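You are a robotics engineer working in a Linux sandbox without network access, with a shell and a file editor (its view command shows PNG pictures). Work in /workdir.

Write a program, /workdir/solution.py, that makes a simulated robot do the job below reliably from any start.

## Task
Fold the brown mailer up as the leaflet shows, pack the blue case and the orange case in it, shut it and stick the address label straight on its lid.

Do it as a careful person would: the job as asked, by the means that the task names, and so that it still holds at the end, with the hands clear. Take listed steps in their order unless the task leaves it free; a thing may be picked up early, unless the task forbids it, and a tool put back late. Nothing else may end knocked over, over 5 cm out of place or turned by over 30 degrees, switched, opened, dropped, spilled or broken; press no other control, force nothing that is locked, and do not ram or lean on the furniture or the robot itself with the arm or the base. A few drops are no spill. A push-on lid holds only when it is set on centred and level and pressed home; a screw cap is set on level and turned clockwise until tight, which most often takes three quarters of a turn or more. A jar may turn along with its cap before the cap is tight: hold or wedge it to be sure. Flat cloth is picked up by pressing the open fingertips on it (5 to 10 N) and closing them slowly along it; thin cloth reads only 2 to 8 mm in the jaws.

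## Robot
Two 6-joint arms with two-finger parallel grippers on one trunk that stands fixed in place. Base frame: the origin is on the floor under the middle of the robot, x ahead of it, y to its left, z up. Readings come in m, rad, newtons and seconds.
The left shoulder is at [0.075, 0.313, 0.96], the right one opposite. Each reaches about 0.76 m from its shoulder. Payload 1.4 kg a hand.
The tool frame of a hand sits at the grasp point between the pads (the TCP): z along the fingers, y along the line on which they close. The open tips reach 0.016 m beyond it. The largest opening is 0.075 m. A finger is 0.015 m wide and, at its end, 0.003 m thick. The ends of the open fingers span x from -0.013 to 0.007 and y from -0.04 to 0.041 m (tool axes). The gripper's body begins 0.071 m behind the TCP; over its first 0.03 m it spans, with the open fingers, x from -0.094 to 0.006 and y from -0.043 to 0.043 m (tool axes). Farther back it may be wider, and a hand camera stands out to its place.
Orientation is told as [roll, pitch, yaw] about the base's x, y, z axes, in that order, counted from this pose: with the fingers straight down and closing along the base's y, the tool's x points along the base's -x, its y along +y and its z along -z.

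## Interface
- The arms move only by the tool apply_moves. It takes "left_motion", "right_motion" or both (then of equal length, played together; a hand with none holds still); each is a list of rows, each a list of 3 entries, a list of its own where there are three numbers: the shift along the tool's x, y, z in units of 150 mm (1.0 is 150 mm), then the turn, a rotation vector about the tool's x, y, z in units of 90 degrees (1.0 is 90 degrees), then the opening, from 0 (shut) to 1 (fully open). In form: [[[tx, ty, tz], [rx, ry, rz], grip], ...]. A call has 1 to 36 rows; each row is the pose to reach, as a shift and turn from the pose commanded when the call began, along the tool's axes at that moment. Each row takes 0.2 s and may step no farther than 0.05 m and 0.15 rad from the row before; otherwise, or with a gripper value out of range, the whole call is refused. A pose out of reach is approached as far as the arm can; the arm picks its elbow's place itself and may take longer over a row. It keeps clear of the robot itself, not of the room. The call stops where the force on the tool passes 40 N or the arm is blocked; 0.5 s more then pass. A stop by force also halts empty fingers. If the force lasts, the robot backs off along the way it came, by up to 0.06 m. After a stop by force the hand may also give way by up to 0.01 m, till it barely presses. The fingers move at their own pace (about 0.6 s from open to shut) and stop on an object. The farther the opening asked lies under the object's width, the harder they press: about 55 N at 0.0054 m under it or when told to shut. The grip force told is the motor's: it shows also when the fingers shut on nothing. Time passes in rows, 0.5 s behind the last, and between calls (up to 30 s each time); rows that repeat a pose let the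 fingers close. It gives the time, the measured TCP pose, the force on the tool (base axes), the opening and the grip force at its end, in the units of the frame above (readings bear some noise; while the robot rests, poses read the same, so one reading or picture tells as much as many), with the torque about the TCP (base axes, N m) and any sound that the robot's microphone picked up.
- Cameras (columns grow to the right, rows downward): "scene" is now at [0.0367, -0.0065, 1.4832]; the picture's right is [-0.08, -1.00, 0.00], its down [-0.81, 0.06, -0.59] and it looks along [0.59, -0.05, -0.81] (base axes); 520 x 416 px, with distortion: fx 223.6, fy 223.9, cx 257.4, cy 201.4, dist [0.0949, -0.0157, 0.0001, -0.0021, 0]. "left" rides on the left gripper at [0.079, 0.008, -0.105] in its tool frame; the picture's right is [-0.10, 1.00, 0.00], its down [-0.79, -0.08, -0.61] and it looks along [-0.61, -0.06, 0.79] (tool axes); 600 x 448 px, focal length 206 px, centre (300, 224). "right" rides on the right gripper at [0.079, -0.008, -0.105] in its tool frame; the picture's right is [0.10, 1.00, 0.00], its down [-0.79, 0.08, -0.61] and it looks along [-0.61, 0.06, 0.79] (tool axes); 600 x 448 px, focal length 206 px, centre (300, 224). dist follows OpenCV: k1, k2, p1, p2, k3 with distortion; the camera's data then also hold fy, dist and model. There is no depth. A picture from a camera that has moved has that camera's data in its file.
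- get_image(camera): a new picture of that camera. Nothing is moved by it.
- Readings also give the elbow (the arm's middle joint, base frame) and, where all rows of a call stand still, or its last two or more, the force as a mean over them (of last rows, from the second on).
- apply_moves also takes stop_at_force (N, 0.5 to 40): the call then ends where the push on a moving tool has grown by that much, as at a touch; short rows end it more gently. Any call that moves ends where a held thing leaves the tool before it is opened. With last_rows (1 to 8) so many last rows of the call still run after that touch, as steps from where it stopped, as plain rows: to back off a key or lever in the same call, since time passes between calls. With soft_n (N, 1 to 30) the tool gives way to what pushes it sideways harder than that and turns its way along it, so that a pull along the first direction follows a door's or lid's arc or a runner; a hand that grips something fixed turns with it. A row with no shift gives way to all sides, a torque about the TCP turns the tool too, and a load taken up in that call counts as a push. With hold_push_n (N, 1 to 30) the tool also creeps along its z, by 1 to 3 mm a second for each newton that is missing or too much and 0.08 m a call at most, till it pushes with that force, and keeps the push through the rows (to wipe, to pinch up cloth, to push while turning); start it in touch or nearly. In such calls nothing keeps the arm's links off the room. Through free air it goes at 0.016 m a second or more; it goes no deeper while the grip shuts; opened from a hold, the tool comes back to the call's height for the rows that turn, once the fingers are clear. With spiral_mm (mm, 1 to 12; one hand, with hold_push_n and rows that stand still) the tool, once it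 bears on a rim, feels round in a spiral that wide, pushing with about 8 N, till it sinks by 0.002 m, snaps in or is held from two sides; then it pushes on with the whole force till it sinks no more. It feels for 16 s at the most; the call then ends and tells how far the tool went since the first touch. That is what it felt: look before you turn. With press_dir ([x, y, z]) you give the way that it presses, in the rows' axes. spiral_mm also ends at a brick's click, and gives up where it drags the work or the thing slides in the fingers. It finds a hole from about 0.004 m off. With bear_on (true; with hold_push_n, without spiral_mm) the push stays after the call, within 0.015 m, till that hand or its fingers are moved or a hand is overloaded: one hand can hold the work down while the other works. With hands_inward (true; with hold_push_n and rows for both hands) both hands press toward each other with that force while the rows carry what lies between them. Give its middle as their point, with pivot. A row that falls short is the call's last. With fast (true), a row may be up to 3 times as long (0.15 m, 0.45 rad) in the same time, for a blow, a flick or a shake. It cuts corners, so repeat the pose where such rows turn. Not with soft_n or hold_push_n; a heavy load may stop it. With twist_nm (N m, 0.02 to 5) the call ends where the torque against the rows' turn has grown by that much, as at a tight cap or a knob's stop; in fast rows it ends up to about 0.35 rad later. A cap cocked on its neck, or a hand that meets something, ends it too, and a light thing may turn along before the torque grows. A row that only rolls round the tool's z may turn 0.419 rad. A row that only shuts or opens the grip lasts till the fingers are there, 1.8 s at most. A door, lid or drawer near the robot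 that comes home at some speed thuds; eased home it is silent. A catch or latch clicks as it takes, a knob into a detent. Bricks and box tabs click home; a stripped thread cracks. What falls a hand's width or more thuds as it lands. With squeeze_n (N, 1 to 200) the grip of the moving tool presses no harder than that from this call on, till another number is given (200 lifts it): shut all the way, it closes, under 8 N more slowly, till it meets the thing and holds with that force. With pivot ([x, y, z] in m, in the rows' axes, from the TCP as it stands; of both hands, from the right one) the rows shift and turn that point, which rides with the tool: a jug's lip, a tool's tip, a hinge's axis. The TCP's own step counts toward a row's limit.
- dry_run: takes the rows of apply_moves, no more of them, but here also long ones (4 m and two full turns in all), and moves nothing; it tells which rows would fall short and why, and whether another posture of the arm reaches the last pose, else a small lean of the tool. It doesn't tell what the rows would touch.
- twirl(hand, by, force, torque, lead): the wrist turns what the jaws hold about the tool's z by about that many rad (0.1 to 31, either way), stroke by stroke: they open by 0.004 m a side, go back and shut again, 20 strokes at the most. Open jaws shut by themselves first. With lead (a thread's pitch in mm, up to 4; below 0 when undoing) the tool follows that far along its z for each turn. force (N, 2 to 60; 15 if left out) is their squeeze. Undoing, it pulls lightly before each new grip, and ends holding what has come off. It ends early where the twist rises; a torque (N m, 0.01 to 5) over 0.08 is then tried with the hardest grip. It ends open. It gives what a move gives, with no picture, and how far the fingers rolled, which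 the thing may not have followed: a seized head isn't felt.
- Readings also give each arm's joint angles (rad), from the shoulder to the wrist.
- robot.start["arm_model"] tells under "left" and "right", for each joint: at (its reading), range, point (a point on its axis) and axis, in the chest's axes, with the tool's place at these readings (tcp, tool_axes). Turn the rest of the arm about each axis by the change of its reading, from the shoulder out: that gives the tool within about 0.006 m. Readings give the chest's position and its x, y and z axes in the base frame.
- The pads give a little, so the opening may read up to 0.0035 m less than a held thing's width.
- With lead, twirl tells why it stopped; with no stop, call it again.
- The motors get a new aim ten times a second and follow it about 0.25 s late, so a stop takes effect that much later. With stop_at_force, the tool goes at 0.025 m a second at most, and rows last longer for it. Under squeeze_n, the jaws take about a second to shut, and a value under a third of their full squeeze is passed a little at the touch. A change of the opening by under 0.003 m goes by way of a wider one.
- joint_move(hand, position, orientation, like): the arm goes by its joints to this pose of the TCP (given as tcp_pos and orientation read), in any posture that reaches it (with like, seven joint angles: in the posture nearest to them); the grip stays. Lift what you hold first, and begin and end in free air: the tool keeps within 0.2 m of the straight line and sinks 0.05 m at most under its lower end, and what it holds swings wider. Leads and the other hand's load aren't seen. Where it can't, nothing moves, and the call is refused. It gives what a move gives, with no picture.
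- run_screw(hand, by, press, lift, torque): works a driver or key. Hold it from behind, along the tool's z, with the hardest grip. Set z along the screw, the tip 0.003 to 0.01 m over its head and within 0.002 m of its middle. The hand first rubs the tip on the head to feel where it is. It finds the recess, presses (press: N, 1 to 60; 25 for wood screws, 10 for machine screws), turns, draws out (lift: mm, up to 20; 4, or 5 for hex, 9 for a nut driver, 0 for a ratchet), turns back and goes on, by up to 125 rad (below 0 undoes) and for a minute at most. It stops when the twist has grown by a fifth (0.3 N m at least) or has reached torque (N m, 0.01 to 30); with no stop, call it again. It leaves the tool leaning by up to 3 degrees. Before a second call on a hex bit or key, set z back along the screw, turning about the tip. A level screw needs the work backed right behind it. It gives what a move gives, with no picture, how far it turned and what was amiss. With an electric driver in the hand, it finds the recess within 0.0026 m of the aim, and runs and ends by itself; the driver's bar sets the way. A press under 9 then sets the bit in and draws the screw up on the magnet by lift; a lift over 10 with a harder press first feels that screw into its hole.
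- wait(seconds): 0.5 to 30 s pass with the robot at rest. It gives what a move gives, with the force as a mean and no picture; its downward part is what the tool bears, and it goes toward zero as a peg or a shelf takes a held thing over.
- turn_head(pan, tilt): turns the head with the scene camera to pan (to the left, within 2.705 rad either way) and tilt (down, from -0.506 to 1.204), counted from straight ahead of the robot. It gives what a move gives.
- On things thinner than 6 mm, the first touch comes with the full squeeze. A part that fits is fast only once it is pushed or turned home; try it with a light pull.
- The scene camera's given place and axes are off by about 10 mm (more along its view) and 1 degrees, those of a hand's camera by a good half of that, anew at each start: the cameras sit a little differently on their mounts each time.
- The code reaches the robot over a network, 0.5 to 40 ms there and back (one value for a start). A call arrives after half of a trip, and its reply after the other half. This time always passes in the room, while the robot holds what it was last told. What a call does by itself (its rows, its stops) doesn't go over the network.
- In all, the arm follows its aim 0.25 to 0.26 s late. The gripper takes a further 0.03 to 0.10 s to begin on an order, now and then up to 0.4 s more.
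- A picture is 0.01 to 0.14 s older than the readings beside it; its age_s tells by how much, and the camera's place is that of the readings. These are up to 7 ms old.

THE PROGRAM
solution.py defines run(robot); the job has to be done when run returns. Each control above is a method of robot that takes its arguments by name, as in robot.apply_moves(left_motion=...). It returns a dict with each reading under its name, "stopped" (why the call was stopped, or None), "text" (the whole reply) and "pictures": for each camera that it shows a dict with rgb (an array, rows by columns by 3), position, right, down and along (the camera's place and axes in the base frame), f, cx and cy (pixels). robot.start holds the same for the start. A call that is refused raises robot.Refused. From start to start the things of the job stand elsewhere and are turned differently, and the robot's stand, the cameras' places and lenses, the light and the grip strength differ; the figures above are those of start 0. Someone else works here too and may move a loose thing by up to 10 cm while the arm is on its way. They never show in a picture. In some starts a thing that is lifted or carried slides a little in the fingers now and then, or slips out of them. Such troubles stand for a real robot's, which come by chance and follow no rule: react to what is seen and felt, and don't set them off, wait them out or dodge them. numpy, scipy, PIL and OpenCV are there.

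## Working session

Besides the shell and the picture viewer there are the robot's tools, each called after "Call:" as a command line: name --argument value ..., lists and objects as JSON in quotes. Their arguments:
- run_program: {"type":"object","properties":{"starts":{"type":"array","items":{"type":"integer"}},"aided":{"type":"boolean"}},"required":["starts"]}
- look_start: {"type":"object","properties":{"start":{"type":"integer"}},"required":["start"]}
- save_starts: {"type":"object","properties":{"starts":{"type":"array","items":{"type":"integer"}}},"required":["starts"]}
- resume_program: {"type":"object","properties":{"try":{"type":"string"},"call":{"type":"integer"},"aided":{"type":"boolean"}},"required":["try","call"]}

Start 0 reads:
time: 0.0
left_tcp_pos: [0.2348, 0.4912, 1.0203]
left_orientation: [0.015, 0.002, 0.004]
left_wrist_force: [0.0, 0.2, -0.2]
left_wrist_torque: [0.01, -0.03, 0.0]
left_finger_gap: 0.0749
left_grip_force: 0.0
left_joint angles: [-0.71, 0.072, 0.0, 1.592, 1.468, 1.583, -0.709]
left_elbow: [0.088, 0.3246, 1.2241]
right_tcp_pos: [0.2675, -0.0542, 0.9553]
right_orientation: [-0.002, -0.002, 0.004]
right_wrist_force: [-0.5, 0.3, -0.9]
right_wrist_torque: [-0.01, -0.02, 0.02]
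right_finger_gap: 0.0752
right_grip_force: 0.1
right_joint angles: [0.775, 0.307, 0.0, 1.566, 1.267, 1.574, 0.771]
right_elbow: [0.1308, -0.2301, 1.2119]
chest position: [0.0001, 0.0001, 0.96]
chest axes: [[1.0, 0.0, 0.0], [0.0, 1.0, 0.0], [0.0, 0.0, 1.0]]
head pan, tilt: [-0.079, 0.944]
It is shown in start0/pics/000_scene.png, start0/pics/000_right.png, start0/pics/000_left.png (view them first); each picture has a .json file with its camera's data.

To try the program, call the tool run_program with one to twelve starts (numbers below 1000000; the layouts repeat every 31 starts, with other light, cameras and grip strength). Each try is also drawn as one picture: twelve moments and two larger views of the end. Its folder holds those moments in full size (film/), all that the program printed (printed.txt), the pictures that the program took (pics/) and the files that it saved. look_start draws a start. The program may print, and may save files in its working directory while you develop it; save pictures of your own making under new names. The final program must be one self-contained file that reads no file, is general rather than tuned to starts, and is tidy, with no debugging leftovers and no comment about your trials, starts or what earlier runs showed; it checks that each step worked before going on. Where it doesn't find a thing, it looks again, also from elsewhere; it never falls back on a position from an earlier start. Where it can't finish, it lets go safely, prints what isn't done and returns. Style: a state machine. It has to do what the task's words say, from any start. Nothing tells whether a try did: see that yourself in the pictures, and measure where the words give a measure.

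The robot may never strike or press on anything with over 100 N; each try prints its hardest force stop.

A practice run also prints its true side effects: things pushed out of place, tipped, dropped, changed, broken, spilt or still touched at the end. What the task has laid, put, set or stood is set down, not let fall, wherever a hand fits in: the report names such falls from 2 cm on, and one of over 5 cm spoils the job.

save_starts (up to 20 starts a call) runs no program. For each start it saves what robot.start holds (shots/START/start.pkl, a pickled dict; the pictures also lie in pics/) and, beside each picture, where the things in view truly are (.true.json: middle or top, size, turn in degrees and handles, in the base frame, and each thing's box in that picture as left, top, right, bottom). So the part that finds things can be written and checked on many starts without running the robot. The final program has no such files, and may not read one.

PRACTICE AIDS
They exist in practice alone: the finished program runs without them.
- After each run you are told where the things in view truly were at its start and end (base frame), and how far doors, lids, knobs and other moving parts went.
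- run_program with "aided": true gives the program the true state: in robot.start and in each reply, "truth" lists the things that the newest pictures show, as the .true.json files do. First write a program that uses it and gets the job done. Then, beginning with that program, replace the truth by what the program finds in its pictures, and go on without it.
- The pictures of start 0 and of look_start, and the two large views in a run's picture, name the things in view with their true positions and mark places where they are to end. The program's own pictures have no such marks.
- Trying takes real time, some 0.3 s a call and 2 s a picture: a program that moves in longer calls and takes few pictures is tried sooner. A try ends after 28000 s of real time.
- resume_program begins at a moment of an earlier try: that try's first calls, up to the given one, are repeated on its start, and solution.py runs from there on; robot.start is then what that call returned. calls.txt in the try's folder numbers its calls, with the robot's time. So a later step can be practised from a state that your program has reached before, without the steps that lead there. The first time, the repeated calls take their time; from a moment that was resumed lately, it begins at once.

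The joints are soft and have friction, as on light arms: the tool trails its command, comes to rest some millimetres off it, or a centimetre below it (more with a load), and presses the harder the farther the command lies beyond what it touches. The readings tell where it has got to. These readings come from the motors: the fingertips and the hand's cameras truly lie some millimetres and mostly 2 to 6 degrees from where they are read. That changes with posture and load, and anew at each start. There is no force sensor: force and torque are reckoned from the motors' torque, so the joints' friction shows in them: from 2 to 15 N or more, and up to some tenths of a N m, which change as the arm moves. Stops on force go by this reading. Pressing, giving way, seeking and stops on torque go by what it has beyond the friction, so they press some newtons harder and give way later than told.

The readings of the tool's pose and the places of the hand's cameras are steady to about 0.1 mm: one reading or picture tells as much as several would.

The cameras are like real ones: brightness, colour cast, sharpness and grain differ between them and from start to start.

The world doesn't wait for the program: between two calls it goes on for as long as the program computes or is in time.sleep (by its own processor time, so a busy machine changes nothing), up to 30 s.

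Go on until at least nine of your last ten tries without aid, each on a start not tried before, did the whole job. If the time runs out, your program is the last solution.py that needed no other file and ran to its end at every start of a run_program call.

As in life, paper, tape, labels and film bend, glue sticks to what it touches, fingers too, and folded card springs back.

```bash
cd /workdir; ls -laR . | head -50; for f in start0/pics/*.json; do echo $f; cat $f; echo; done; nproc; free -g; python3 -V; pip list 2>/dev/null
```

```text
.:
total 16
drwxr-xr-x  4 agent agent 4096 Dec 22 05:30 .
drwxr-xr-x 22 root  root  4096 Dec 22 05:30 ..
drwxr-xr-x  2 agent agent 4096 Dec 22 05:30 pics
drwxr-xr-x  3 agent agent 4096 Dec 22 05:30 start0

./pics:
total 8
drwxr-xr-x 2 agent agent 4096 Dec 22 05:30 .
drwxr-xr-x 4 agent agent 4096 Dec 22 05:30 ..

./start0:
total 12
drwxr-xr-x 3 agent agent 4096 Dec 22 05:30 .
drwxr-xr-x 4 agent agent 4096 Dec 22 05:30 ..
drwxr-xr-x 2 agent agent 4096 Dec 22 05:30 pics

./start0/pics:
total 1008
drwxr-xr-x 2 agent agent   4096 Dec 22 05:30 .
drwxr-xr-x 3 agent agent   4096 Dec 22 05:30 ..
-rw-r--r-- 1 agent agent    199 Jan  1  1970 000_left.json
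-rw-r--r-- 1 agent agent 366788 Jan  1  1970 000_left.png
-rw-r--r-- 1 agent agent    200 Jan  1  1970 000_right.json
-rw-r--r-- 1 agent agent 337137 Jan  1  1970 000_right.png
-rw-r--r-- 1 agent agent    278 Jan  1  1970 000_scene.json
-rw-r--r-- 1 agent agent 300680 Jan  1  1970 000_scene.png
start0/pics/000_left.json
{"position": [0.1557, 0.4973, 1.1268], "right": [0.0945, 0.9954, 0.0157], "down": [0.7875, -0.0844, 0.6104], "along": [0.6089, -0.0453, -0.7919], "f": 206.4, "cx": 300.0, "cy": 224.0, "age_s": 0.044}
start0/pics/000_right.json
{"position": [0.1886, -0.0634, 1.0593], "right": [-0.1012, 0.9949, -0.0024], "down": [0.7852, 0.0813, 0.6139], "along": [0.6109, 0.0602, -0.7894], "f": 206.4, "cx": 300.0, "cy": 224.0, "age_s": 0.022}
start0/pics/000_scene.json
{"position": [0.0367, -0.0065, 1.4832], "right": [-0.0787, -0.9969, 0.0], "down": [-0.8071, 0.0637, -0.587], "along": [0.5851, -0.0462, -0.8096], "f": 223.6, "cx": 257.4, "cy": 201.4, "fy": 223.9, "dist": [0.0949, -0.0157, 0.0001, -0.0021, 0], "model": "radial", "age_s": 0.023}
2
               total        used        free      shared  buff/cache   available
Mem:               3           0           3           0           0           3
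Swap:              0           0           0
Python 3.13.15
```

View /workdir/start0/pics/000_scene.png

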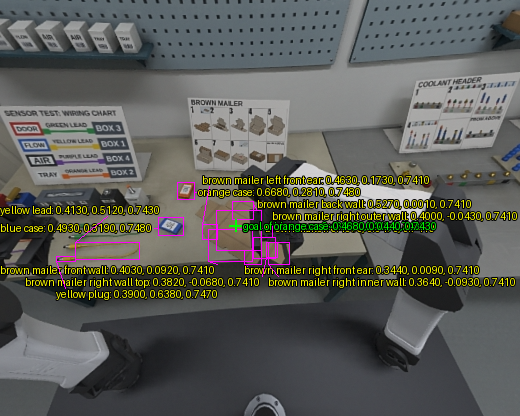

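View /workdir/start0/pics/000_right.png

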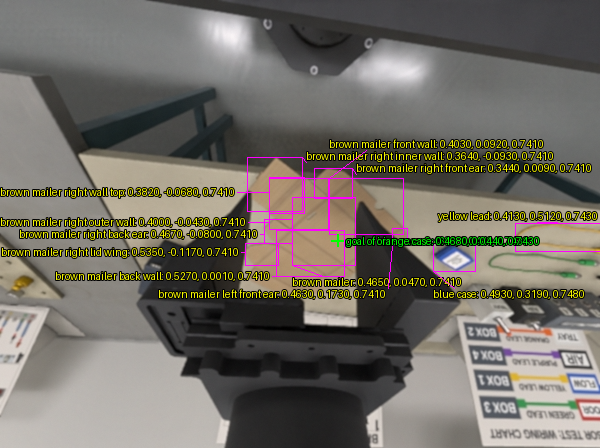

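View /workdir/start0/pics/000_left.png

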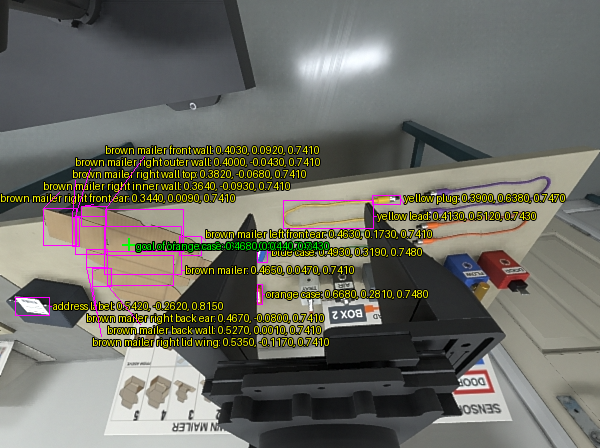

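Call:
save_starts --starts '[0,1,2,3,4,5,6,7,8,9,10,11,12,13,14,15]'

```text
shots/0: start.pkl, pics/000_scene.true.json, pics/000_right.true.json, pics/000_left.true.json
shots/1: start.pkl, pics/000_scene.true.json, pics/000_right.true.json, pics/000_left.true.json
shots/2: start.pkl, pics/000_scene.true.json, pics/000_right.true.json, pics/000_left.true.json
shots/3: start.pkl, pics/000_scene.true.json, pics/000_right.true.json, pics/000_left.true.json
shots/4: start.pkl, pics/000_scene.true.json, pics/000_right.true.json, pics/000_left.true.json
shots/5: start.pkl, pics/000_scene.true.json, pics/000_right.true.json, pics/000_left.true.json
shots/6: start.pkl, pics/000_scene.true.json, pics/000_right.true.json, pics/000_left.true.json
shots/7: start.pkl, pics/000_scene.true.json, pics/000_right.true.json, pics/000_left.true.json
shots/8: start.pkl, pics/000_scene.true.json, pics/000_right.true.json, pics/000_left.true.json
shots/9: start.pkl, pics/000_scene.true.json, pics/000_right.true.json, pics/000_left.true.json
shots/10: start.pkl, pics/000_scene.true.json, pics/000_right.true.json, pics/000_left.true.json
shots/11: start.pkl, pics/000_scene.true.json, pics/000_right.true.json, pics/000_left.true.json
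shots/12: start.pkl, pics/000_scene.true.json, pics/000_right.true.json, pics/000_left.true.json
shots/13: start.pkl, pics/000_scene.true.json, pics/000_right.true.json, pics/000_left.true.json
shots/14: start.pkl, pics/000_scene.true.json, pics/000_right.true.json, pics/000_left.true.json
shots/15: start.pkl, pics/000_scene.true.json, pics/000_right.true.json, pics/000_left.true.json
```

Call:
look_start --start 1

```text
time: 0.0
left_tcp_pos: [0.3182, 0.2362, 0.9849]
left_orientation: [0.012, -0.004, 0.0]
left_wrist_force: [-0.2, 0.2, 0.1]
left_wrist_torque: [0.02, 0.0, 0.0]
left_finger_gap: 0.0754
left_grip_force: 0.1
left_joint angles: [0.215, 0.138, 0.0, 1.656, 1.346, 1.583, 0.215]
left_elbow: [0.1156, 0.2888, 1.2207]
right_tcp_pos: [0.2674, -0.0572, 0.9828]
right_orientation: [0.0, -0.004, 0.002]
right_wrist_force: [-0.8, 0.0, 0.6]
right_wrist_torque: [-0.02, -0.01, -0.03]
right_finger_gap: 0.0746
right_grip_force: 0.1
right_joint angles: [0.768, 0.295, 0.0, 1.473, 1.37, 1.573, 0.768]
right_elbow: [0.1304, -0.2353, 1.2129]
chest position: [-0.0001, 0.0001, 0.9602]
chest axes: [[1.0, 0.0004, 0.0], [-0.0004, 1.0, 0.0], [0.0, 0.0, 1.0]]
head pan, tilt: [0.129, 1.04]
pictures: runs/002_start1/pics/000_scene.png, runs/002_start1/pics/000_right.png, runs/002_start1/pics/000_left.png
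```

```bash
cd /workdir; ls -R shots/0 runs; python3 -c "
import json
for c in ['scene','right','left']:
    d=json.load(open(f'shots/0/pics/000_{c}.true.json'))
    print(c)
    for t in (d if isinstance(d,list) else d.items()): print(t)
"; python3 -c "
import pickle
d=pickle.load(open('shots/0/start.pkl','rb'))
for k,v in d.items():
    if k=='pictures': print(k,{c:{kk:(vv if kk!='rgb' else vv.shape) for kk,vv in p.items()} for c,p in v.items()})
    else: print(k,v)
"; python3 -c "import cv2,scipy,numpy,PIL;print(cv2.__version__,scipy.__version__,numpy.__version__,PIL.__version__)"; python3 -c "import matplotlib" ; python3 -c "import mujoco"
```

```text
runs:
002_start1

runs/002_start1:
pics

runs/002_start1/pics:
000_left.json
000_left.png
000_right.json
000_right.png
000_scene.json
000_scene.png

shots/0:
pics
start.pkl

shots/0/pics:
000_left.json
000_left.png
000_left.true.json
000_right.json
000_right.png
000_right.true.json
000_scene.json
000_scene.png
000_scene.true.json
scene
('time_s', 0.0)
('things', [{'name': 'brown mailer', 'centre': [0.465, 0.047, 0.741], 'size': [0.166, 0.099, 0.003], 'yaw': -126.0, 'tilt': 0, 'foot_top_z': [0.74, 0.743], 'box': [216, 210, 261, 250]}, {'name': 'blue case', 'centre': [0.493, 0.319, 0.748], 'size': [0.044, 0.078, 0.017], 'yaw': 154.0, 'tilt': 0, 'foot_top_z': [0.74, 0.757], 'box': [158, 217, 183, 235]}, {'name': 'brown mailer inside', 'top': [0.468, 0.044, 0.743], 'size': [0.122, 0.072], 'yaw': -126.0}, {'name': 'orange case', 'centre': [0.668, 0.281, 0.748], 'size': [0.044, 0.078, 0.017], 'yaw': -102.0, 'tilt': 0, 'foot_top_z': [0.74, 0.757], 'box': [177, 182, 194, 199]}, {'name': 'address label', 'centre': [0.542, -0.262, 0.815], 'size': [0.05, 0.07, 0.0], 'yaw': -116.0, 'tilt': 0, 'foot_top_z': [0.815, 0.816]}, {'name':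 'brown mailer right front ear', 'centre': [0.344, 0.009, 0.741], 'handles': [[0.338, -0.006, 0.741]], 'moves': 'turns', 'axis': [-0.81, 0.59, 0.0], 'pivot': [0.355, 0.028, 0.741], 'now': -0.0, 'shut_open': [90.0, 0.0], 'box': [244, 250, 261, 264]}, {'name': 'brown mailer right inner wall', 'centre': [0.364, -0.093, 0.741], 'handles': [[0.353, -0.108, 0.741]], 'moves': 'turns', 'axis': [-0.81, 0.59, 0.0], 'pivot': [0.38, -0.071, 0.741], 'now': -0.0, 'shut_open': [90.0, 0.0], 'box': [268, 242, 289, 264]}, {'name': 'brown mailer right wall top', 'centre': [0.382, -0.068, 0.741], 'moves': 'turns', 'axis': [-0.81, 0.59, 0.0], 'pivot': [0.384, -0.065, 0.741], 'now': -0.0, 'shut_open': [90.0, 0.0], 'box': [266, 242, 277, 257]}, {'name': 'brown mailer right outer wall', 'centre': [0.4, -0.043, 0.741], 'moves': 'turns', 'axis': [-0.81, 0.59, 0.0], 'pivot': [0.416, -0.021, 0.741], 'now': -0.0, 'shut_open': [90.0, 0.0], 'box': [253, 237, 275, 258]}, {'name': 'brown mailer front wall', 'centre': [0.403, 0.092, 0.741], 'moves': 'turns', 'axis': [0.59, 0.81, 0.0], 'pivot': [0.425, 0.076, 0.741], 'now': 0.0, 'shut_open': [90.0, 0.0], 'box': [208, 229, 252, 261]}, {'name': 'brown mailer right back ear', 'centre': [0.467, -0.08, 0.741], 'handles': [[0.454, -0.091, 0.741]], 'moves': 'turns', 'axis': [-0.81, 0.59, 0.0], 'pivot': [0.481, -0.064, 0.741], 'now': 0.0, 'shut_open': [90.0, 0.0]}, {'name': 'yellow lead', 'centre': [0.413, 0.512, 0.743], 'corners': [[0.39, 0.613, 0.747], [0.4, 0.425, 0.742], [0.432, 0.427, 0.742], [0.436, 0.613, 0.747]], 'top_z': 0.747, 'box': [75, 242, 139, 259]}, {'name': 'brown mailer back wall', 'centre': [0.527, 0.001, 0.741], 'moves': 'turns', 'axis': [-0.59, -0.81, 0.0], 'pivot': [0.505, 0.018, 0.741], 'now': -0.0, 'shut_open': [90.0, 0.0], 'box': [232, 201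, 253, 219]}, {'name': 'yellow plug', 'centre': [0.39, 0.638, 0.747], 'size': [0.015, 0.015, 0.054], 'yaw': 5.0, 'tilt': 90, 'foot_top_z': [0.74, 0.755], 'box': [56, 256, 75, 261]}, {'name': 'brown mailer right lid wing', 'centre': [0.535, -0.117, 0.741], 'handles': [[0.532, -0.138, 0.741]], 'moves': 'turns', 'axis': [-0.81, 0.59, 0.0], 'pivot': [0.545, -0.1, 0.741], 'now': 0.0, 'shut_open': [90.0, 0.0]}, {'name': 'brown mailer left front ear', 'centre': [0.463, 0.173, 0.741], 'handles': [[0.475, 0.184, 0.741]], 'moves': 'turns', 'axis': [0.81, -0.59, 0.0], 'pivot': [0.449, 0.157, 0.741], 'now': -0.0, 'shut_open': [90.0, 0.0], 'box': [202, 224, 217, 239]}])
right
('time_s', 0.0)
('things', [{'name': 'brown mailer', 'centre': [0.465, 0.047, 0.741], 'size': [0.166, 0.099, 0.003], 'yaw': -126.0, 'tilt': 0, 'foot_top_z': [0.74, 0.743], 'box': [292, 197, 355, 265]}, {'name': 'blue case', 'centre': [0.493, 0.319, 0.748], 'size': [0.044, 0.078, 0.017], 'yaw': 154.0, 'tilt': 0, 'foot_top_z': [0.74, 0.757], 'box': [433, 243, 475, 271]}, {'name': 'brown mailer inside', 'top': [0.468, 0.044, 0.743], 'size': [0.122, 0.072], 'yaw': -126.0}, {'name': 'orange case', 'centre': [0.668, 0.281, 0.748], 'size': [0.044, 0.078, 0.017], 'yaw': -102.0, 'tilt': 0, 'foot_top_z': [0.74, 0.757]}, {'name': 'address label', 'centre': [0.542, -0.262, 0.815], 'size': [0.05, 0.07, 0.0], 'yaw': -116.0, 'tilt': 0, 'foot_top_z': [0.815, 0.816]}, {'name': 'brown mailer right front ear', 'centre': [0.344, 0.009, 0.741], 'handles': [[0.338, -0.006, 0.741]], 'moves': 'turns', 'axis': [-0.81, 0.59, 0.0], 'pivot': [0.355, 0.028, 0.741], 'now': -0.0, 'shut_open': [90.0, 0.0], 'box': [314, 168, 352, 198]}, {'name': 'brown mailer right inner wall', 'centre': [0.364, -0.093, 0.741], 'handles': [[0.353, -0.108, 0.741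]], 'moves': 'turns', 'axis': [-0.81, 0.59, 0.0], 'pivot': [0.38, -0.071, 0.741], 'now': -0.0, 'shut_open': [90.0, 0.0], 'box': [247, 157, 302, 211]}, {'name': 'brown mailer right wall top', 'centre': [0.382, -0.068, 0.741], 'moves': 'turns', 'axis': [-0.81, 0.59, 0.0], 'pivot': [0.384, -0.065, 0.741], 'now': -0.0, 'shut_open': [90.0, 0.0], 'box': [269, 177, 304, 213]}, {'name': 'brown mailer right outer wall', 'centre': [0.4, -0.043, 0.741], 'moves': 'turns', 'axis': [-0.81, 0.59, 0.0], 'pivot': [0.416, -0.021, 0.741], 'now': -0.0, 'shut_open': [90.0, 0.0], 'box': [269, 178, 328, 229]}, {'name': 'brown mailer front wall', 'centre': [0.403, 0.092, 0.741], 'moves': 'turns', 'axis': [0.59, 0.81, 0.0], 'pivot': [0.425, 0.076, 0.741], 'now': 0.0, 'shut_open': [90.0, 0.0], 'box': [329, 178, 403, 234]}, {'name': 'brown mailer right back ear', 'centre': [0.467, -0.08, 0.741], 'handles': [[0.454, -0.091, 0.741]], 'moves': 'turns', 'axis': [-0.81, 0.59, 0.0], 'pivot': [0.481, -0.064, 0.741], 'now': 0.0, 'shut_open': [90.0, 0.0], 'box': [264, 219, 292, 243]}, {'name': 'yellow lead', 'centre': [0.413, 0.512, 0.743], 'corners': [[0.39, 0.613, 0.747], [0.4, 0.425, 0.742], [0.432, 0.427, 0.742], [0.436, 0.613, 0.747]], 'top_z': 0.747, 'box': [515, 223, 600, 251]}, {'name': 'brown mailer back wall', 'centre': [0.527, 0.001, 0.741], 'moves': 'turns', 'axis': [-0.59, -0.81, 0.0], 'pivot': [0.505, 0.018, 0.741], 'now': -0.0, 'shut_open': [90.0, 0.0], 'box': [276, 230, 344, 276]}, {'name': 'yellow plug', 'centre': [0.39, 0.638, 0.747], 'size': [0.015, 0.015, 0.054], 'yaw': 5.0, 'tilt': 90, 'foot_top_z': [0.74, 0.755]}, {'name': 'brown mailer right lid wing', 'centre': [0.535, -0.117, 0.741], 'handles': [[0.532, -0.138, 0.741]], 'moves': 'turns', 'axis': [-0.81, 0.59, 0.0], 'pivot': [0.545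, -0.1, 0.741], 'now': 0.0, 'shut_open': [90.0, 0.0], 'box': [245, 243, 278, 265]}, {'name': 'brown mailer left front ear', 'centre': [0.463, 0.173, 0.741], 'handles': [[0.475, 0.184, 0.741]], 'moves': 'turns', 'axis': [0.81, -0.59, 0.0], 'pivot': [0.449, 0.157, 0.741], 'now': -0.0, 'shut_open': [90.0, 0.0], 'box': [392, 228, 407, 245]}])
left
('time_s', 0.0)
('things', [{'name': 'brown mailer', 'centre': [0.465, 0.047, 0.741], 'size': [0.166, 0.099, 0.003], 'yaw': -126.0, 'tilt': 0, 'foot_top_z': [0.74, 0.743], 'box': [104, 226, 181, 274]}, {'name': 'blue case', 'centre': [0.493, 0.319, 0.748], 'size': [0.044, 0.078, 0.017], 'yaw': 154.0, 'tilt': 0, 'foot_top_z': [0.74, 0.757], 'box': [257, 244, 267, 262]}, {'name': 'brown mailer inside', 'top': [0.468, 0.044, 0.743], 'size': [0.122, 0.072], 'yaw': -126.0}, {'name': 'orange case', 'centre': [0.668, 0.281, 0.748], 'size': [0.044, 0.078, 0.017], 'yaw': -102.0, 'tilt': 0, 'foot_top_z': [0.74, 0.757], 'box': [257, 284, 262, 304]}, {'name': 'address label', 'centre': [0.542, -0.262, 0.815], 'size': [0.05, 0.07, 0.0], 'yaw': -116.0, 'tilt': 0, 'foot_top_z': [0.815, 0.816], 'box': [15, 297, 49, 315]}, {'name': 'brown mailer right front ear', 'centre': [0.344, 0.009, 0.741], 'handles': [[0.338, -0.006, 0.741]], 'moves': 'turns', 'axis': [-0.81, 0.59, 0.0], 'pivot': [0.355, 0.028, 0.741], 'now': -0.0, 'shut_open': [90.0, 0.0], 'box': [81, 206, 106, 226]}, {'name': 'brown mailer right inner wall', 'centre': [0.364, -0.093, 0.741], 'handles': [[0.353, -0.108, 0.741]], 'moves': 'turns', 'axis': [-0.81, 0.59, 0.0], 'pivot': [0.38, -0.071, 0.741], 'now': -0.0, 'shut_open': [90.0, 0.0], 'box': [43, 208, 76, 245]}, {'name': 'brown mailer right wall top', 'centre': [0.382, -0.068, 0.741], 'moves': 'turns', 'axis': [-0.81, 0.59, 0.0], 'pivot':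 [0.384, -0.065, 0.741], 'now': -0.0, 'shut_open': [90.0, 0.0], 'box': [72, 217, 79, 246]}, {'name': 'brown mailer right outer wall', 'centre': [0.4, -0.043, 0.741], 'moves': 'turns', 'axis': [-0.81, 0.59, 0.0], 'pivot': [0.416, -0.021, 0.741], 'now': -0.0, 'shut_open': [90.0, 0.0], 'box': [75, 216, 105, 254]}, {'name': 'brown mailer front wall', 'centre': [0.403, 0.092, 0.741], 'moves': 'turns', 'axis': [0.59, 0.81, 0.0], 'pivot': [0.425, 0.076, 0.741], 'now': 0.0, 'shut_open': [90.0, 0.0], 'box': [105, 209, 183, 251]}, {'name': 'brown mailer right back ear', 'centre': [0.467, -0.08, 0.741], 'handles': [[0.454, -0.091, 0.741]], 'moves': 'turns', 'axis': [-0.81, 0.59, 0.0], 'pivot': [0.481, -0.064, 0.741], 'now': 0.0, 'shut_open': [90.0, 0.0], 'box': [86, 249, 107, 267]}, {'name': 'yellow lead', 'centre': [0.413, 0.512, 0.743], 'corners': [[0.39, 0.613, 0.747], [0.4, 0.425, 0.742], [0.432, 0.427, 0.742], [0.436, 0.613, 0.747]], 'top_z': 0.747, 'box': [283, 200, 373, 228]}, {'name': 'brown mailer back wall', 'centre': [0.527, 0.001, 0.741], 'moves': 'turns', 'axis': [-0.59, -0.81, 0.0], 'pivot': [0.505, 0.018, 0.741], 'now': -0.0, 'shut_open': [90.0, 0.0], 'box': [107, 255, 173, 285]}, {'name': 'yellow plug', 'centre': [0.39, 0.638, 0.747], 'size': [0.015, 0.015, 0.054], 'yaw': 5.0, 'tilt': 90, 'foot_top_z': [0.74, 0.755], 'box': [372, 195, 400, 204]}, {'name': 'brown mailer right lid wing', 'centre': [0.535, -0.117, 0.741], 'handles': [[0.532, -0.138, 0.741]], 'moves': 'turns', 'axis': [-0.81, 0.59, 0.0], 'pivot': [0.545, -0.1, 0.741], 'now': 0.0, 'shut_open': [90.0, 0.0], 'box': [92, 268, 111, 286]}, {'name': 'brown mailer left front ear', 'centre': [0.463, 0.173, 0.741], 'handles': [[0.475, 0.184, 0.741]], 'moves': 'turns', 'axis': [0.81, -0.59, 0.0], 'pivot': [0.449,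 0.157, 0.741], 'now': -0.0, 'shut_open': [90.0, 0.0], 'box': [179, 236, 201, 255]}])
stopped None
text time: 0.0
left_tcp_pos: [0.2348, 0.4912, 1.0203]
left_orientation: [0.015, 0.002, 0.004]
left_wrist_force: [0.0, 0.2, -0.2]
left_wrist_torque: [0.01, -0.03, 0.0]
left_finger_gap: 0.0749
left_grip_force: 0.0
left_joint angles: [-0.71, 0.072, 0.0, 1.592, 1.468, 1.583, -0.709]
left_elbow: [0.088, 0.3246, 1.2241]
right_tcp_pos: [0.2675, -0.0542, 0.9553]
right_orientation: [-0.002, -0.002, 0.004]
right_wrist_force: [-0.5, 0.3, -0.9]
right_wrist_torque: [-0.01, -0.02, 0.02]
right_finger_gap: 0.0752
right_grip_force: 0.1
right_joint angles: [0.775, 0.307, 0.0, 1.566, 1.267, 1.574, 0.771]
right_elbow: [0.1308, -0.2301, 1.2119]
chest position: [0.0001, 0.0001, 0.96]
chest axes: [[1.0, 0.0, 0.0], [0.0, 1.0, 0.0], [0.0, 0.0, 1.0]]
head pan, tilt: [-0.079, 0.944]
time 0.0
left_tcp_pos [0.2348, 0.4912, 1.0203]
left_orientation [0.015, 0.002, 0.004]
left_wrist_force [0.0, 0.2, -0.2]
left_wrist_torque [0.01, -0.03, 0.0]
left_finger_gap 0.0749
left_grip_force 0.0
left_joint angles [-0.71, 0.072, 0.0, 1.592, 1.468, 1.583, -0.709]
left_elbow [0.088, 0.3246, 1.2241]
right_tcp_pos [0.2675, -0.0542, 0.9553]
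right_orientation [-0.002, -0.002, 0.004]
right_wrist_force [-0.5, 0.3, -0.9]
right_wrist_torque [-0.01, -0.02, 0.02]
right_finger_gap 0.0752
right_grip_force 0.1
right_joint angles [0.775, 0.307, 0.0, 1.566, 1.267, 1.574, 0.771]
right_elbow [0.1308, -0.2301, 1.2119]
chest position [0.0001, 0.0001, 0.96]
chest axes [[1.0, 0.0, 0.0], [0.0, 1.0, 0.0], [0.0, 0.0, 1.0]]
head pan, tilt [-0.079, 0.944]
pictures {'scene': {'position': array([ 0.0367, -0.0065,  1.4832]), 'right': array([-0.0787, -0.9969,  0.    ]), 'down': array([-0.8071,  0.0637, -0.587 ]), 'along': array([ 0.5851, -0.0462, -0.8096]), 'f': 223.6, 'cx': 257.4, 'cy': 201.4, 'fy': 223.9, 'dist': array([ 0.0949, -0.0157,  0.0001, -0.0021,  0.    ]), 'model': 'radial', 'age_s': 0.023, 'rgb': (416, 520, 3)}, 'right': {'position': array([ 0.1886, -0.0634,  1.0593]), 'right': array([-0.1012,  0.9949, -0.0024]), 'down': array([0.7852, 0.0813, 0.6139]), 'along': array([ 0.6109,  0.0602, -0.7894]), 'f': 206.4, 'cx': 300.0, 'cy': 224.0, 'age_s': 0.022, 'rgb': (448, 600, 3)}, 'left': {'position': array([0.1557, 0.4973, 1.1268]), 'right': array([0.0945, 0.9954, 0.0157]), 'down': array([ 0.7875, -0.0844,  0.6104]), 'along': array([ 0.6089, -0.0453, -0.7919]), 'f': 206.4, 'cx': 300.0, 'cy': 224.0, 'age_s': 0.044, 'rgb': (448, 600, 3)}}
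arm_model {'left': {'at': [-0.7107, 0.07103, 0.0, 1.59191, 1.46869, 1.58389, -0.70773], 'range': [[-2.58309, 3.01942], [-1.53589, 2.05949], [0.0, 0.0], [0.03491, 3.05433], [-1.53589, 1.53589], [0.03491, 3.10669], [-2.05949, 2.05949]], 'point': [[0.06, 0.3, -0.0409], [0.0752, 0.313, 0.0], [0.0752, 0.313, 0.0], [0.0894, 0.3252, 0.2633], [0.2784, 0.488, 0.3005], [0.3089, 0.5143, 0.2269], [0.279, 0.4891, 0.1913]], 'axis': [[0.0, 0.0, -1.0], [-0.6524, 0.7579, 0.0], [0.0, 0.0, 0.0], [-0.6524, 0.7579, 0.0], [-0.6524, 0.7579, 0.0], [0.7579, 0.6523, 0.01], [0.001, -0.0164, 0.9999]], 'slides': [False, False, False, False, False, False, False], 'tcp': [0.2348, 0.4911, 0.0603], 'tool_axes': [[-1.0, -0.003, 0.0009], [-0.003, 0.9999, 0.0164], [-0.001, 0.0164, -0.9999]]}, 'right': {'at': [0.77545, 0.30788, 0.0, 1.56573, 1.26728, 1.57376, 0.77196], 'range': [[-2.58309, 3.01942], [-1.53589, 2.05949], [0.0, 0.0], [0.03491, 3.05433], [-1.53589, 1.53589], [0.03491, 3.10669], [-2.05949, 2.05949]], 'point': [[0.06, -0.3, -0.0409], [0.0743, -0.286, 0.0], [0.0743, -0.286, 0.0], [0.1314, -0.23, 0.2516], [0.3112, -0.0537, 0.2358], [0.3394, -0.0261, 0.1618], [0.3113, -0.0538, 0.1265]], 'axis': [[0.0, 0.0, 1.0], [-0.7001, 0.7141, 0.0], [0.0, 0.0, 0.0], [-0.7001, 0.7141, 0.0], [-0.7001, 0.7141, 0.0], [-0.7141, -0.7001, -0.0006], [0.0024, -0.0017, -1.0]], 'slides': [False, False, False, False, False, False, False], 'tcp': [0.2676, -0.0541, -0.0046], 'tool_axes': [[-1.0, -0.0035, -0.0024], [-0.0035, 1.0, -0.0017], [0.0024, -0.0017, -1.0]]}}
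4.12.0 1.16.1 2.3.5 12.3.0Traceback (most recent call last):
  File "<string>", line 1, in <module>
    import matplotlib
ModuleNotFoundError: No module named 'matplotlib'
```

View /workdir/runs/002_start1/pics/000_scene.png

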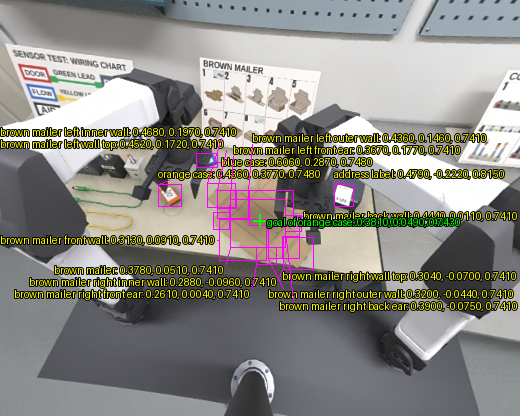

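```bash
cd /workdir; python3 -c "import mujoco; print(mujoco.__version__)"; python3 -c "
import importlib.metadata as m
print([(d.metadata['Name'],d.version) for d in m.distributions()])"; which gcc g++ cc
mkdir -p my; python3 -c "
import cv2,numpy as np
ims=[cv2.imread(f'shots/{i}/pics/000_scene.png') for i in range(16)]
for k in range(4):
  rows=[np.hstack(ims[k*4+j*2:k*4+j*2+2]) for j in range(2)]
  cv2.imwrite(f'my/scenes{k}.png',cv2.resize(np.vstack(rows),None,fx=1.5,fy=1.5,interpolation=cv2.INTER_CUBIC))
"
python3 -c "
import json
for s in range(16):
    T={}
    for c in ['scene','right','left']:
        for t in json.load(open(f'shots/{s}/pics/000_{c}.true.json'))['things']: T[t['name']]=t
    print(s,[(n.split()[-2][:3]+n.split()[-1][:3],T[n]['centre'],T[n]['yaw'],T[n]['size']) for n in ['brown mailer','blue case','orange case','address label'] if n in T])
"
```

```text
3.10.0
[('opencv-python-headless', '4.12.0.88'), ('PyOpenGL', '3.1.10'), ('scipy', '1.16.1'), ('pillow', '12.3.0'), ('fsspec', '2024.12.0'), ('numpy', '2.3.5'), ('absl-py', '2.2.2'), ('glfw', '2.10.0'), ('mujoco', '3.10.0'), ('etils', '1.12.0'), ('typing_extensions', '4.15.0'), ('importlib_resources', '6.4.4'), ('zipp', '3.21.0')]
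0 [('bromai', [0.465, 0.047, 0.741], -126.0, [0.166, 0.099, 0.003]), ('blucas', [0.493, 0.319, 0.748], 154.0, [0.044, 0.078, 0.017]), ('oracas', [0.668, 0.281, 0.748], -102.0, [0.044, 0.078, 0.017]), ('addlab', [0.542, -0.262, 0.815], -116.0, [0.05, 0.07, 0.0])]
1 [('bromai', [0.378, 0.051, 0.741], -121.0, [0.166, 0.099, 0.003]), ('blucas', [0.606, 0.287, 0.748], -146.0, [0.044, 0.078, 0.017]), ('oracas', [0.436, 0.377, 0.748], -43.0, [0.044, 0.078, 0.017]), ('addlab', [0.479, -0.222, 0.815], -105.0, [0.05, 0.07, 0.0])]
2 [('bromai', [0.382, 0.059, 0.741], -106.0, [0.166, 0.099, 0.003]), ('blucas', [0.427, 0.284, 0.748], 76.0, [0.044, 0.078, 0.017]), ('oracas', [0.24, 0.156, 0.748], -120.0, [0.044, 0.078, 0.017]), ('addlab', [0.509, -0.315, 0.815], -77.0, [0.05, 0.07, 0.0])]
3 [('bromai', [0.417, -0.071, 0.741], -56.0, [0.166, 0.099, 0.003]), ('blucas', [0.37, 0.2, 0.748], -42.0, [0.044, 0.078, 0.017]), ('oracas', [0.567, 0.16, 0.748], 106.0, [0.044, 0.078, 0.017]), ('addlab', [0.553, -0.394, 0.815], -61.0, [0.05, 0.07, 0.0])]
4 [('bromai', [0.353, 0.104, 0.741], -111.0, [0.166, 0.099, 0.003]), ('blucas', [0.313, 0.351, 0.748], -69.0, [0.044, 0.078, 0.017]), ('oracas', [0.542, 0.278, 0.748], -74.0, [0.044, 0.078, 0.017]), ('addlab', [0.406, -0.263, 0.815], -56.0, [0.05, 0.07, 0.0])]
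5 [('bromai', [0.488, -0.024, 0.741], 100.0, [0.166, 0.099, 0.003]), ('blucas', [0.442, 0.272, 0.748], -165.0, [0.044, 0.078, 0.017]), ('oracas', [0.355, 0.271, 0.748], 4.0, [0.044, 0.078, 0.017]), ('addlab', [0.5, -0.318, 0.815], -70.0, [0.05, 0.07, 0.0])]
6 [('bromai', [0.394, 0.131, 0.741], -153.0, [0.166, 0.099, 0.003]), ('blucas', [0.527, 0.323, 0.748], -1.0, [0.044, 0.078, 0.017]), ('oracas', [0.42, 0.329, 0.748], -82.0, [0.044, 0.078, 0.017]), ('addlab', [0.481, -0.253, 0.815], -62.0, [0.05, 0.07, 0.0])]
7 [('bromai', [0.357, 0.062, 0.741], -103.0, [0.166, 0.099, 0.003]), ('blucas', [0.523, 0.387, 0.748], 136.0, [0.044, 0.078, 0.017]), ('oracas', [0.364, 0.343, 0.748], -129.0, [0.044, 0.078, 0.017]), ('addlab', [0.464, -0.254, 0.815], -99.0, [0.05, 0.07, 0.0])]
8 [('bromai', [0.374, 0.108, 0.741], -141.0, [0.166, 0.099, 0.003]), ('blucas', [0.391, 0.335, 0.748], -32.0, [0.044, 0.078, 0.017]), ('oracas', [0.56, 0.272, 0.748], -86.0, [0.044, 0.078, 0.017]), ('addlab', [0.348, -0.263, 0.815], -53.0, [0.05, 0.07, 0.0])]
9 [('bromai', [0.457, 0.099, 0.741], 145.0, [0.166, 0.099, 0.003]), ('blucas', [0.371, 0.362, 0.748], 110.0, [0.044, 0.078, 0.017]), ('oracas', [0.615, 0.362, 0.748], -58.0, [0.044, 0.078, 0.017]), ('addlab', [0.435, -0.241, 0.815], -66.0, [0.05, 0.07, 0.0])]
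10 [('bromai', [0.409, 0.022, 0.741], 121.0, [0.166, 0.099, 0.003]), ('blucas', [0.261, 0.353, 0.748], 8.0, [0.044, 0.078, 0.017]), ('oracas', [0.492, 0.355, 0.748], 94.0, [0.044, 0.078, 0.017]), ('addlab', [0.358, -0.253, 0.815], -71.0, [0.05, 0.07, 0.0])]
11 [('bromai', [0.414, 0.058, 0.741], 37.0, [0.166, 0.099, 0.003]), ('blucas', [0.458, 0.371, 0.748], -168.0, [0.044, 0.078, 0.017]), ('oracas', [0.652, 0.268, 0.748], 16.0, [0.044, 0.078, 0.017]), ('addlab', [0.445, -0.245, 0.815], -93.0, [0.05, 0.07, 0.0])]
12 [('bromai', [0.38, 0.001, 0.741], -118.0, [0.166, 0.099, 0.003]), ('blucas', [0.309, 0.281, 0.748], 117.0, [0.044, 0.078, 0.017]), ('oracas', [0.427, 0.333, 0.748], 79.0, [0.044, 0.078, 0.017]), ('addlab', [0.48, -0.281, 0.815], -79.0, [0.05, 0.07, 0.0])]
13 [('bromai', [0.431, -0.007, 0.741], -88.0, [0.166, 0.099, 0.003]), ('blucas', [0.578, 0.268, 0.748], 11.0, [0.044, 0.078, 0.017]), ('oracas', [0.593, 0.175, 0.748], 90.0, [0.044, 0.078, 0.017]), ('addlab', [0.512, -0.339, 0.815], -79.0, [0.05, 0.07, 0.0])]
14 [('bromai', [0.494, 0.058, 0.741], 151.0, [0.166, 0.099, 0.003]), ('blucas', [0.64, 0.26, 0.748], -171.0, [0.044, 0.078, 0.017]), ('oracas', [0.487, 0.303, 0.748], 31.0, [0.044, 0.078, 0.017]), ('addlab', [0.488, -0.35, 0.815], -90.0, [0.05, 0.07, 0.0])]
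15 [('bromai', [0.453, 0.031, 0.741], -75.0, [0.166, 0.099, 0.003]), ('blucas', [0.419, 0.302, 0.748], 51.0, [0.044, 0.078, 0.017]), ('oracas', [0.526, 0.36, 0.748], 132.0, [0.044, 0.078, 0.017]), ('addlab', [0.565, -0.222, 0.815], -101.0, [0.05, 0.07, 0.0])]which: no gcc in (/usr/local/sbin:/usr/local/bin:/usr/sbin:/usr/bin:/sbin:/bin)
which: no g++ in (/usr/local/sbin:/usr/local/bin:/usr/sbin:/usr/bin:/sbin:/bin)
which: no cc in (/usr/local/sbin:/usr/local/bin:/usr/sbin:/usr/bin:/sbin:/bin)
```

View /workdir/my/scenes0.png

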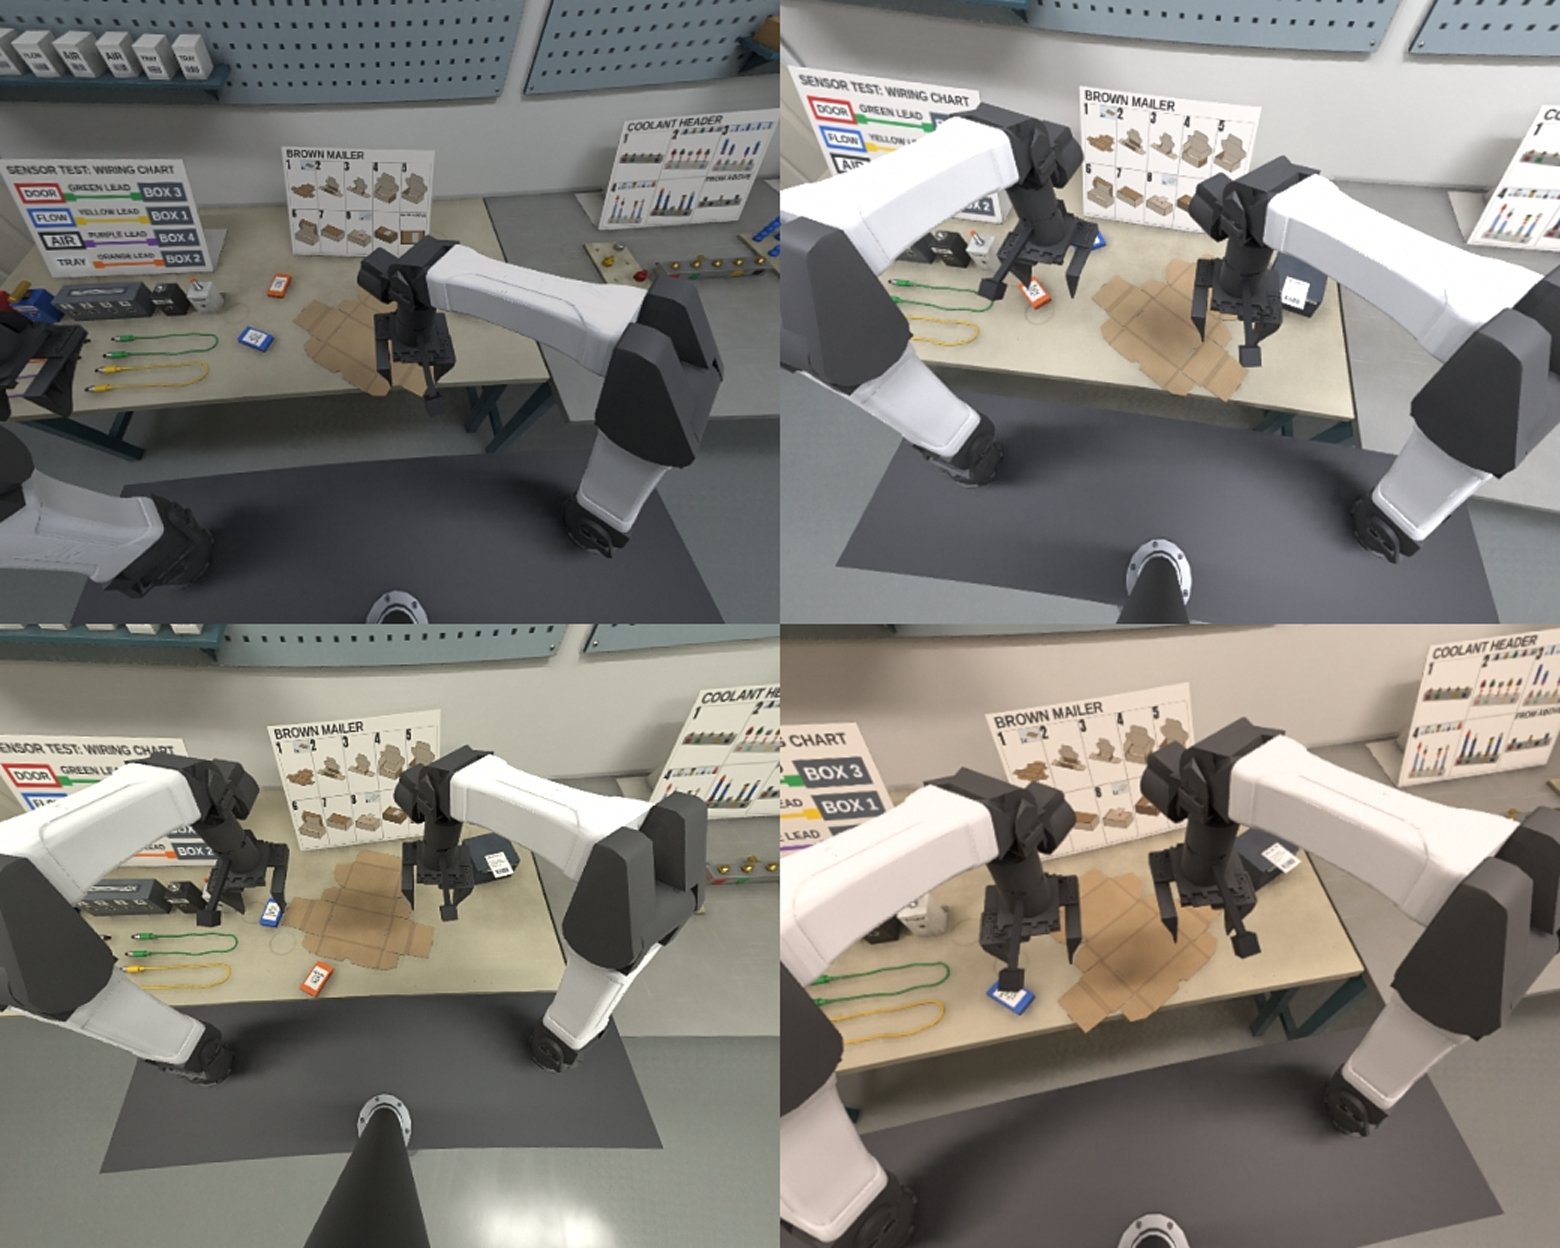

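View /workdir/my/scenes2.png

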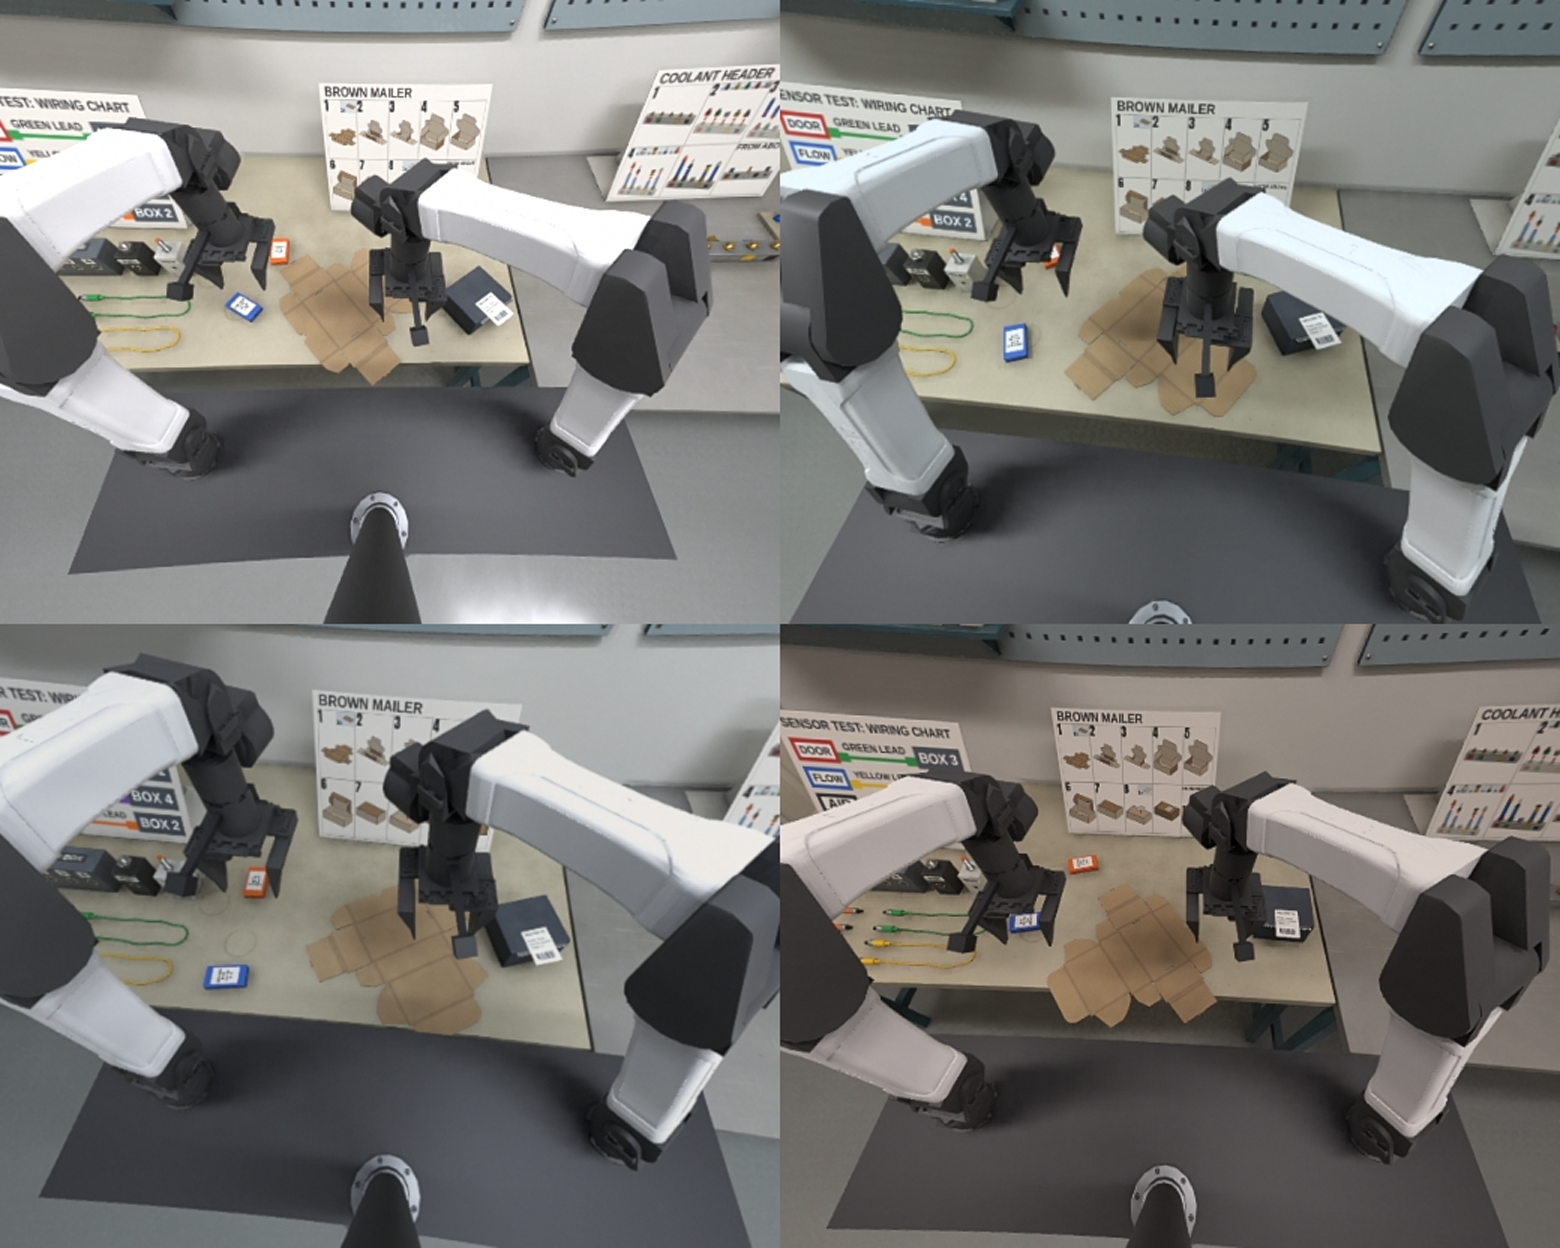

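Call:
save_starts --starts '[16,17,18,19,20,21,22,23,24,25,26,27,28,29,30]'

```text
shots/16: start.pkl, pics/000_scene.true.json, pics/000_right.true.json, pics/000_left.true.json
shots/17: start.pkl, pics/000_scene.true.json, pics/000_right.true.json, pics/000_left.true.json
shots/18: start.pkl, pics/000_scene.true.json, pics/000_right.true.json, pics/000_left.true.json
shots/19: start.pkl, pics/000_scene.true.json, pics/000_right.true.json, pics/000_left.true.json
shots/20: start.pkl, pics/000_scene.true.json, pics/000_right.true.json, pics/000_left.true.json
shots/21: start.pkl, pics/000_scene.true.json, pics/000_right.true.json, pics/000_left.true.json
shots/22: start.pkl, pics/000_scene.true.json, pics/000_right.true.json, pics/000_left.true.json
shots/23: start.pkl, pics/000_scene.true.json, pics/000_right.true.json, pics/000_left.true.json
shots/24: start.pkl, pics/000_scene.true.json, pics/000_right.true.json, pics/000_left.true.json
shots/25: start.pkl, pics/000_scene.true.json, pics/000_right.true.json, pics/000_left.true.json
shots/26: start.pkl, pics/000_scene.true.json, pics/000_right.true.json, pics/000_left.true.json
shots/27: start.pkl, pics/000_scene.true.json, pics/000_right.true.json, pics/000_left.true.json
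shots/28: start.pkl, pics/000_scene.true.json, pics/000_right.true.json, pics/000_left.true.json
shots/29: start.pkl, pics/000_scene.true.json, pics/000_right.true.json, pics/000_left.true.json
shots/30: start.pkl, pics/000_scene.true.json, pics/000_right.true.json, pics/000_left.true.json
```

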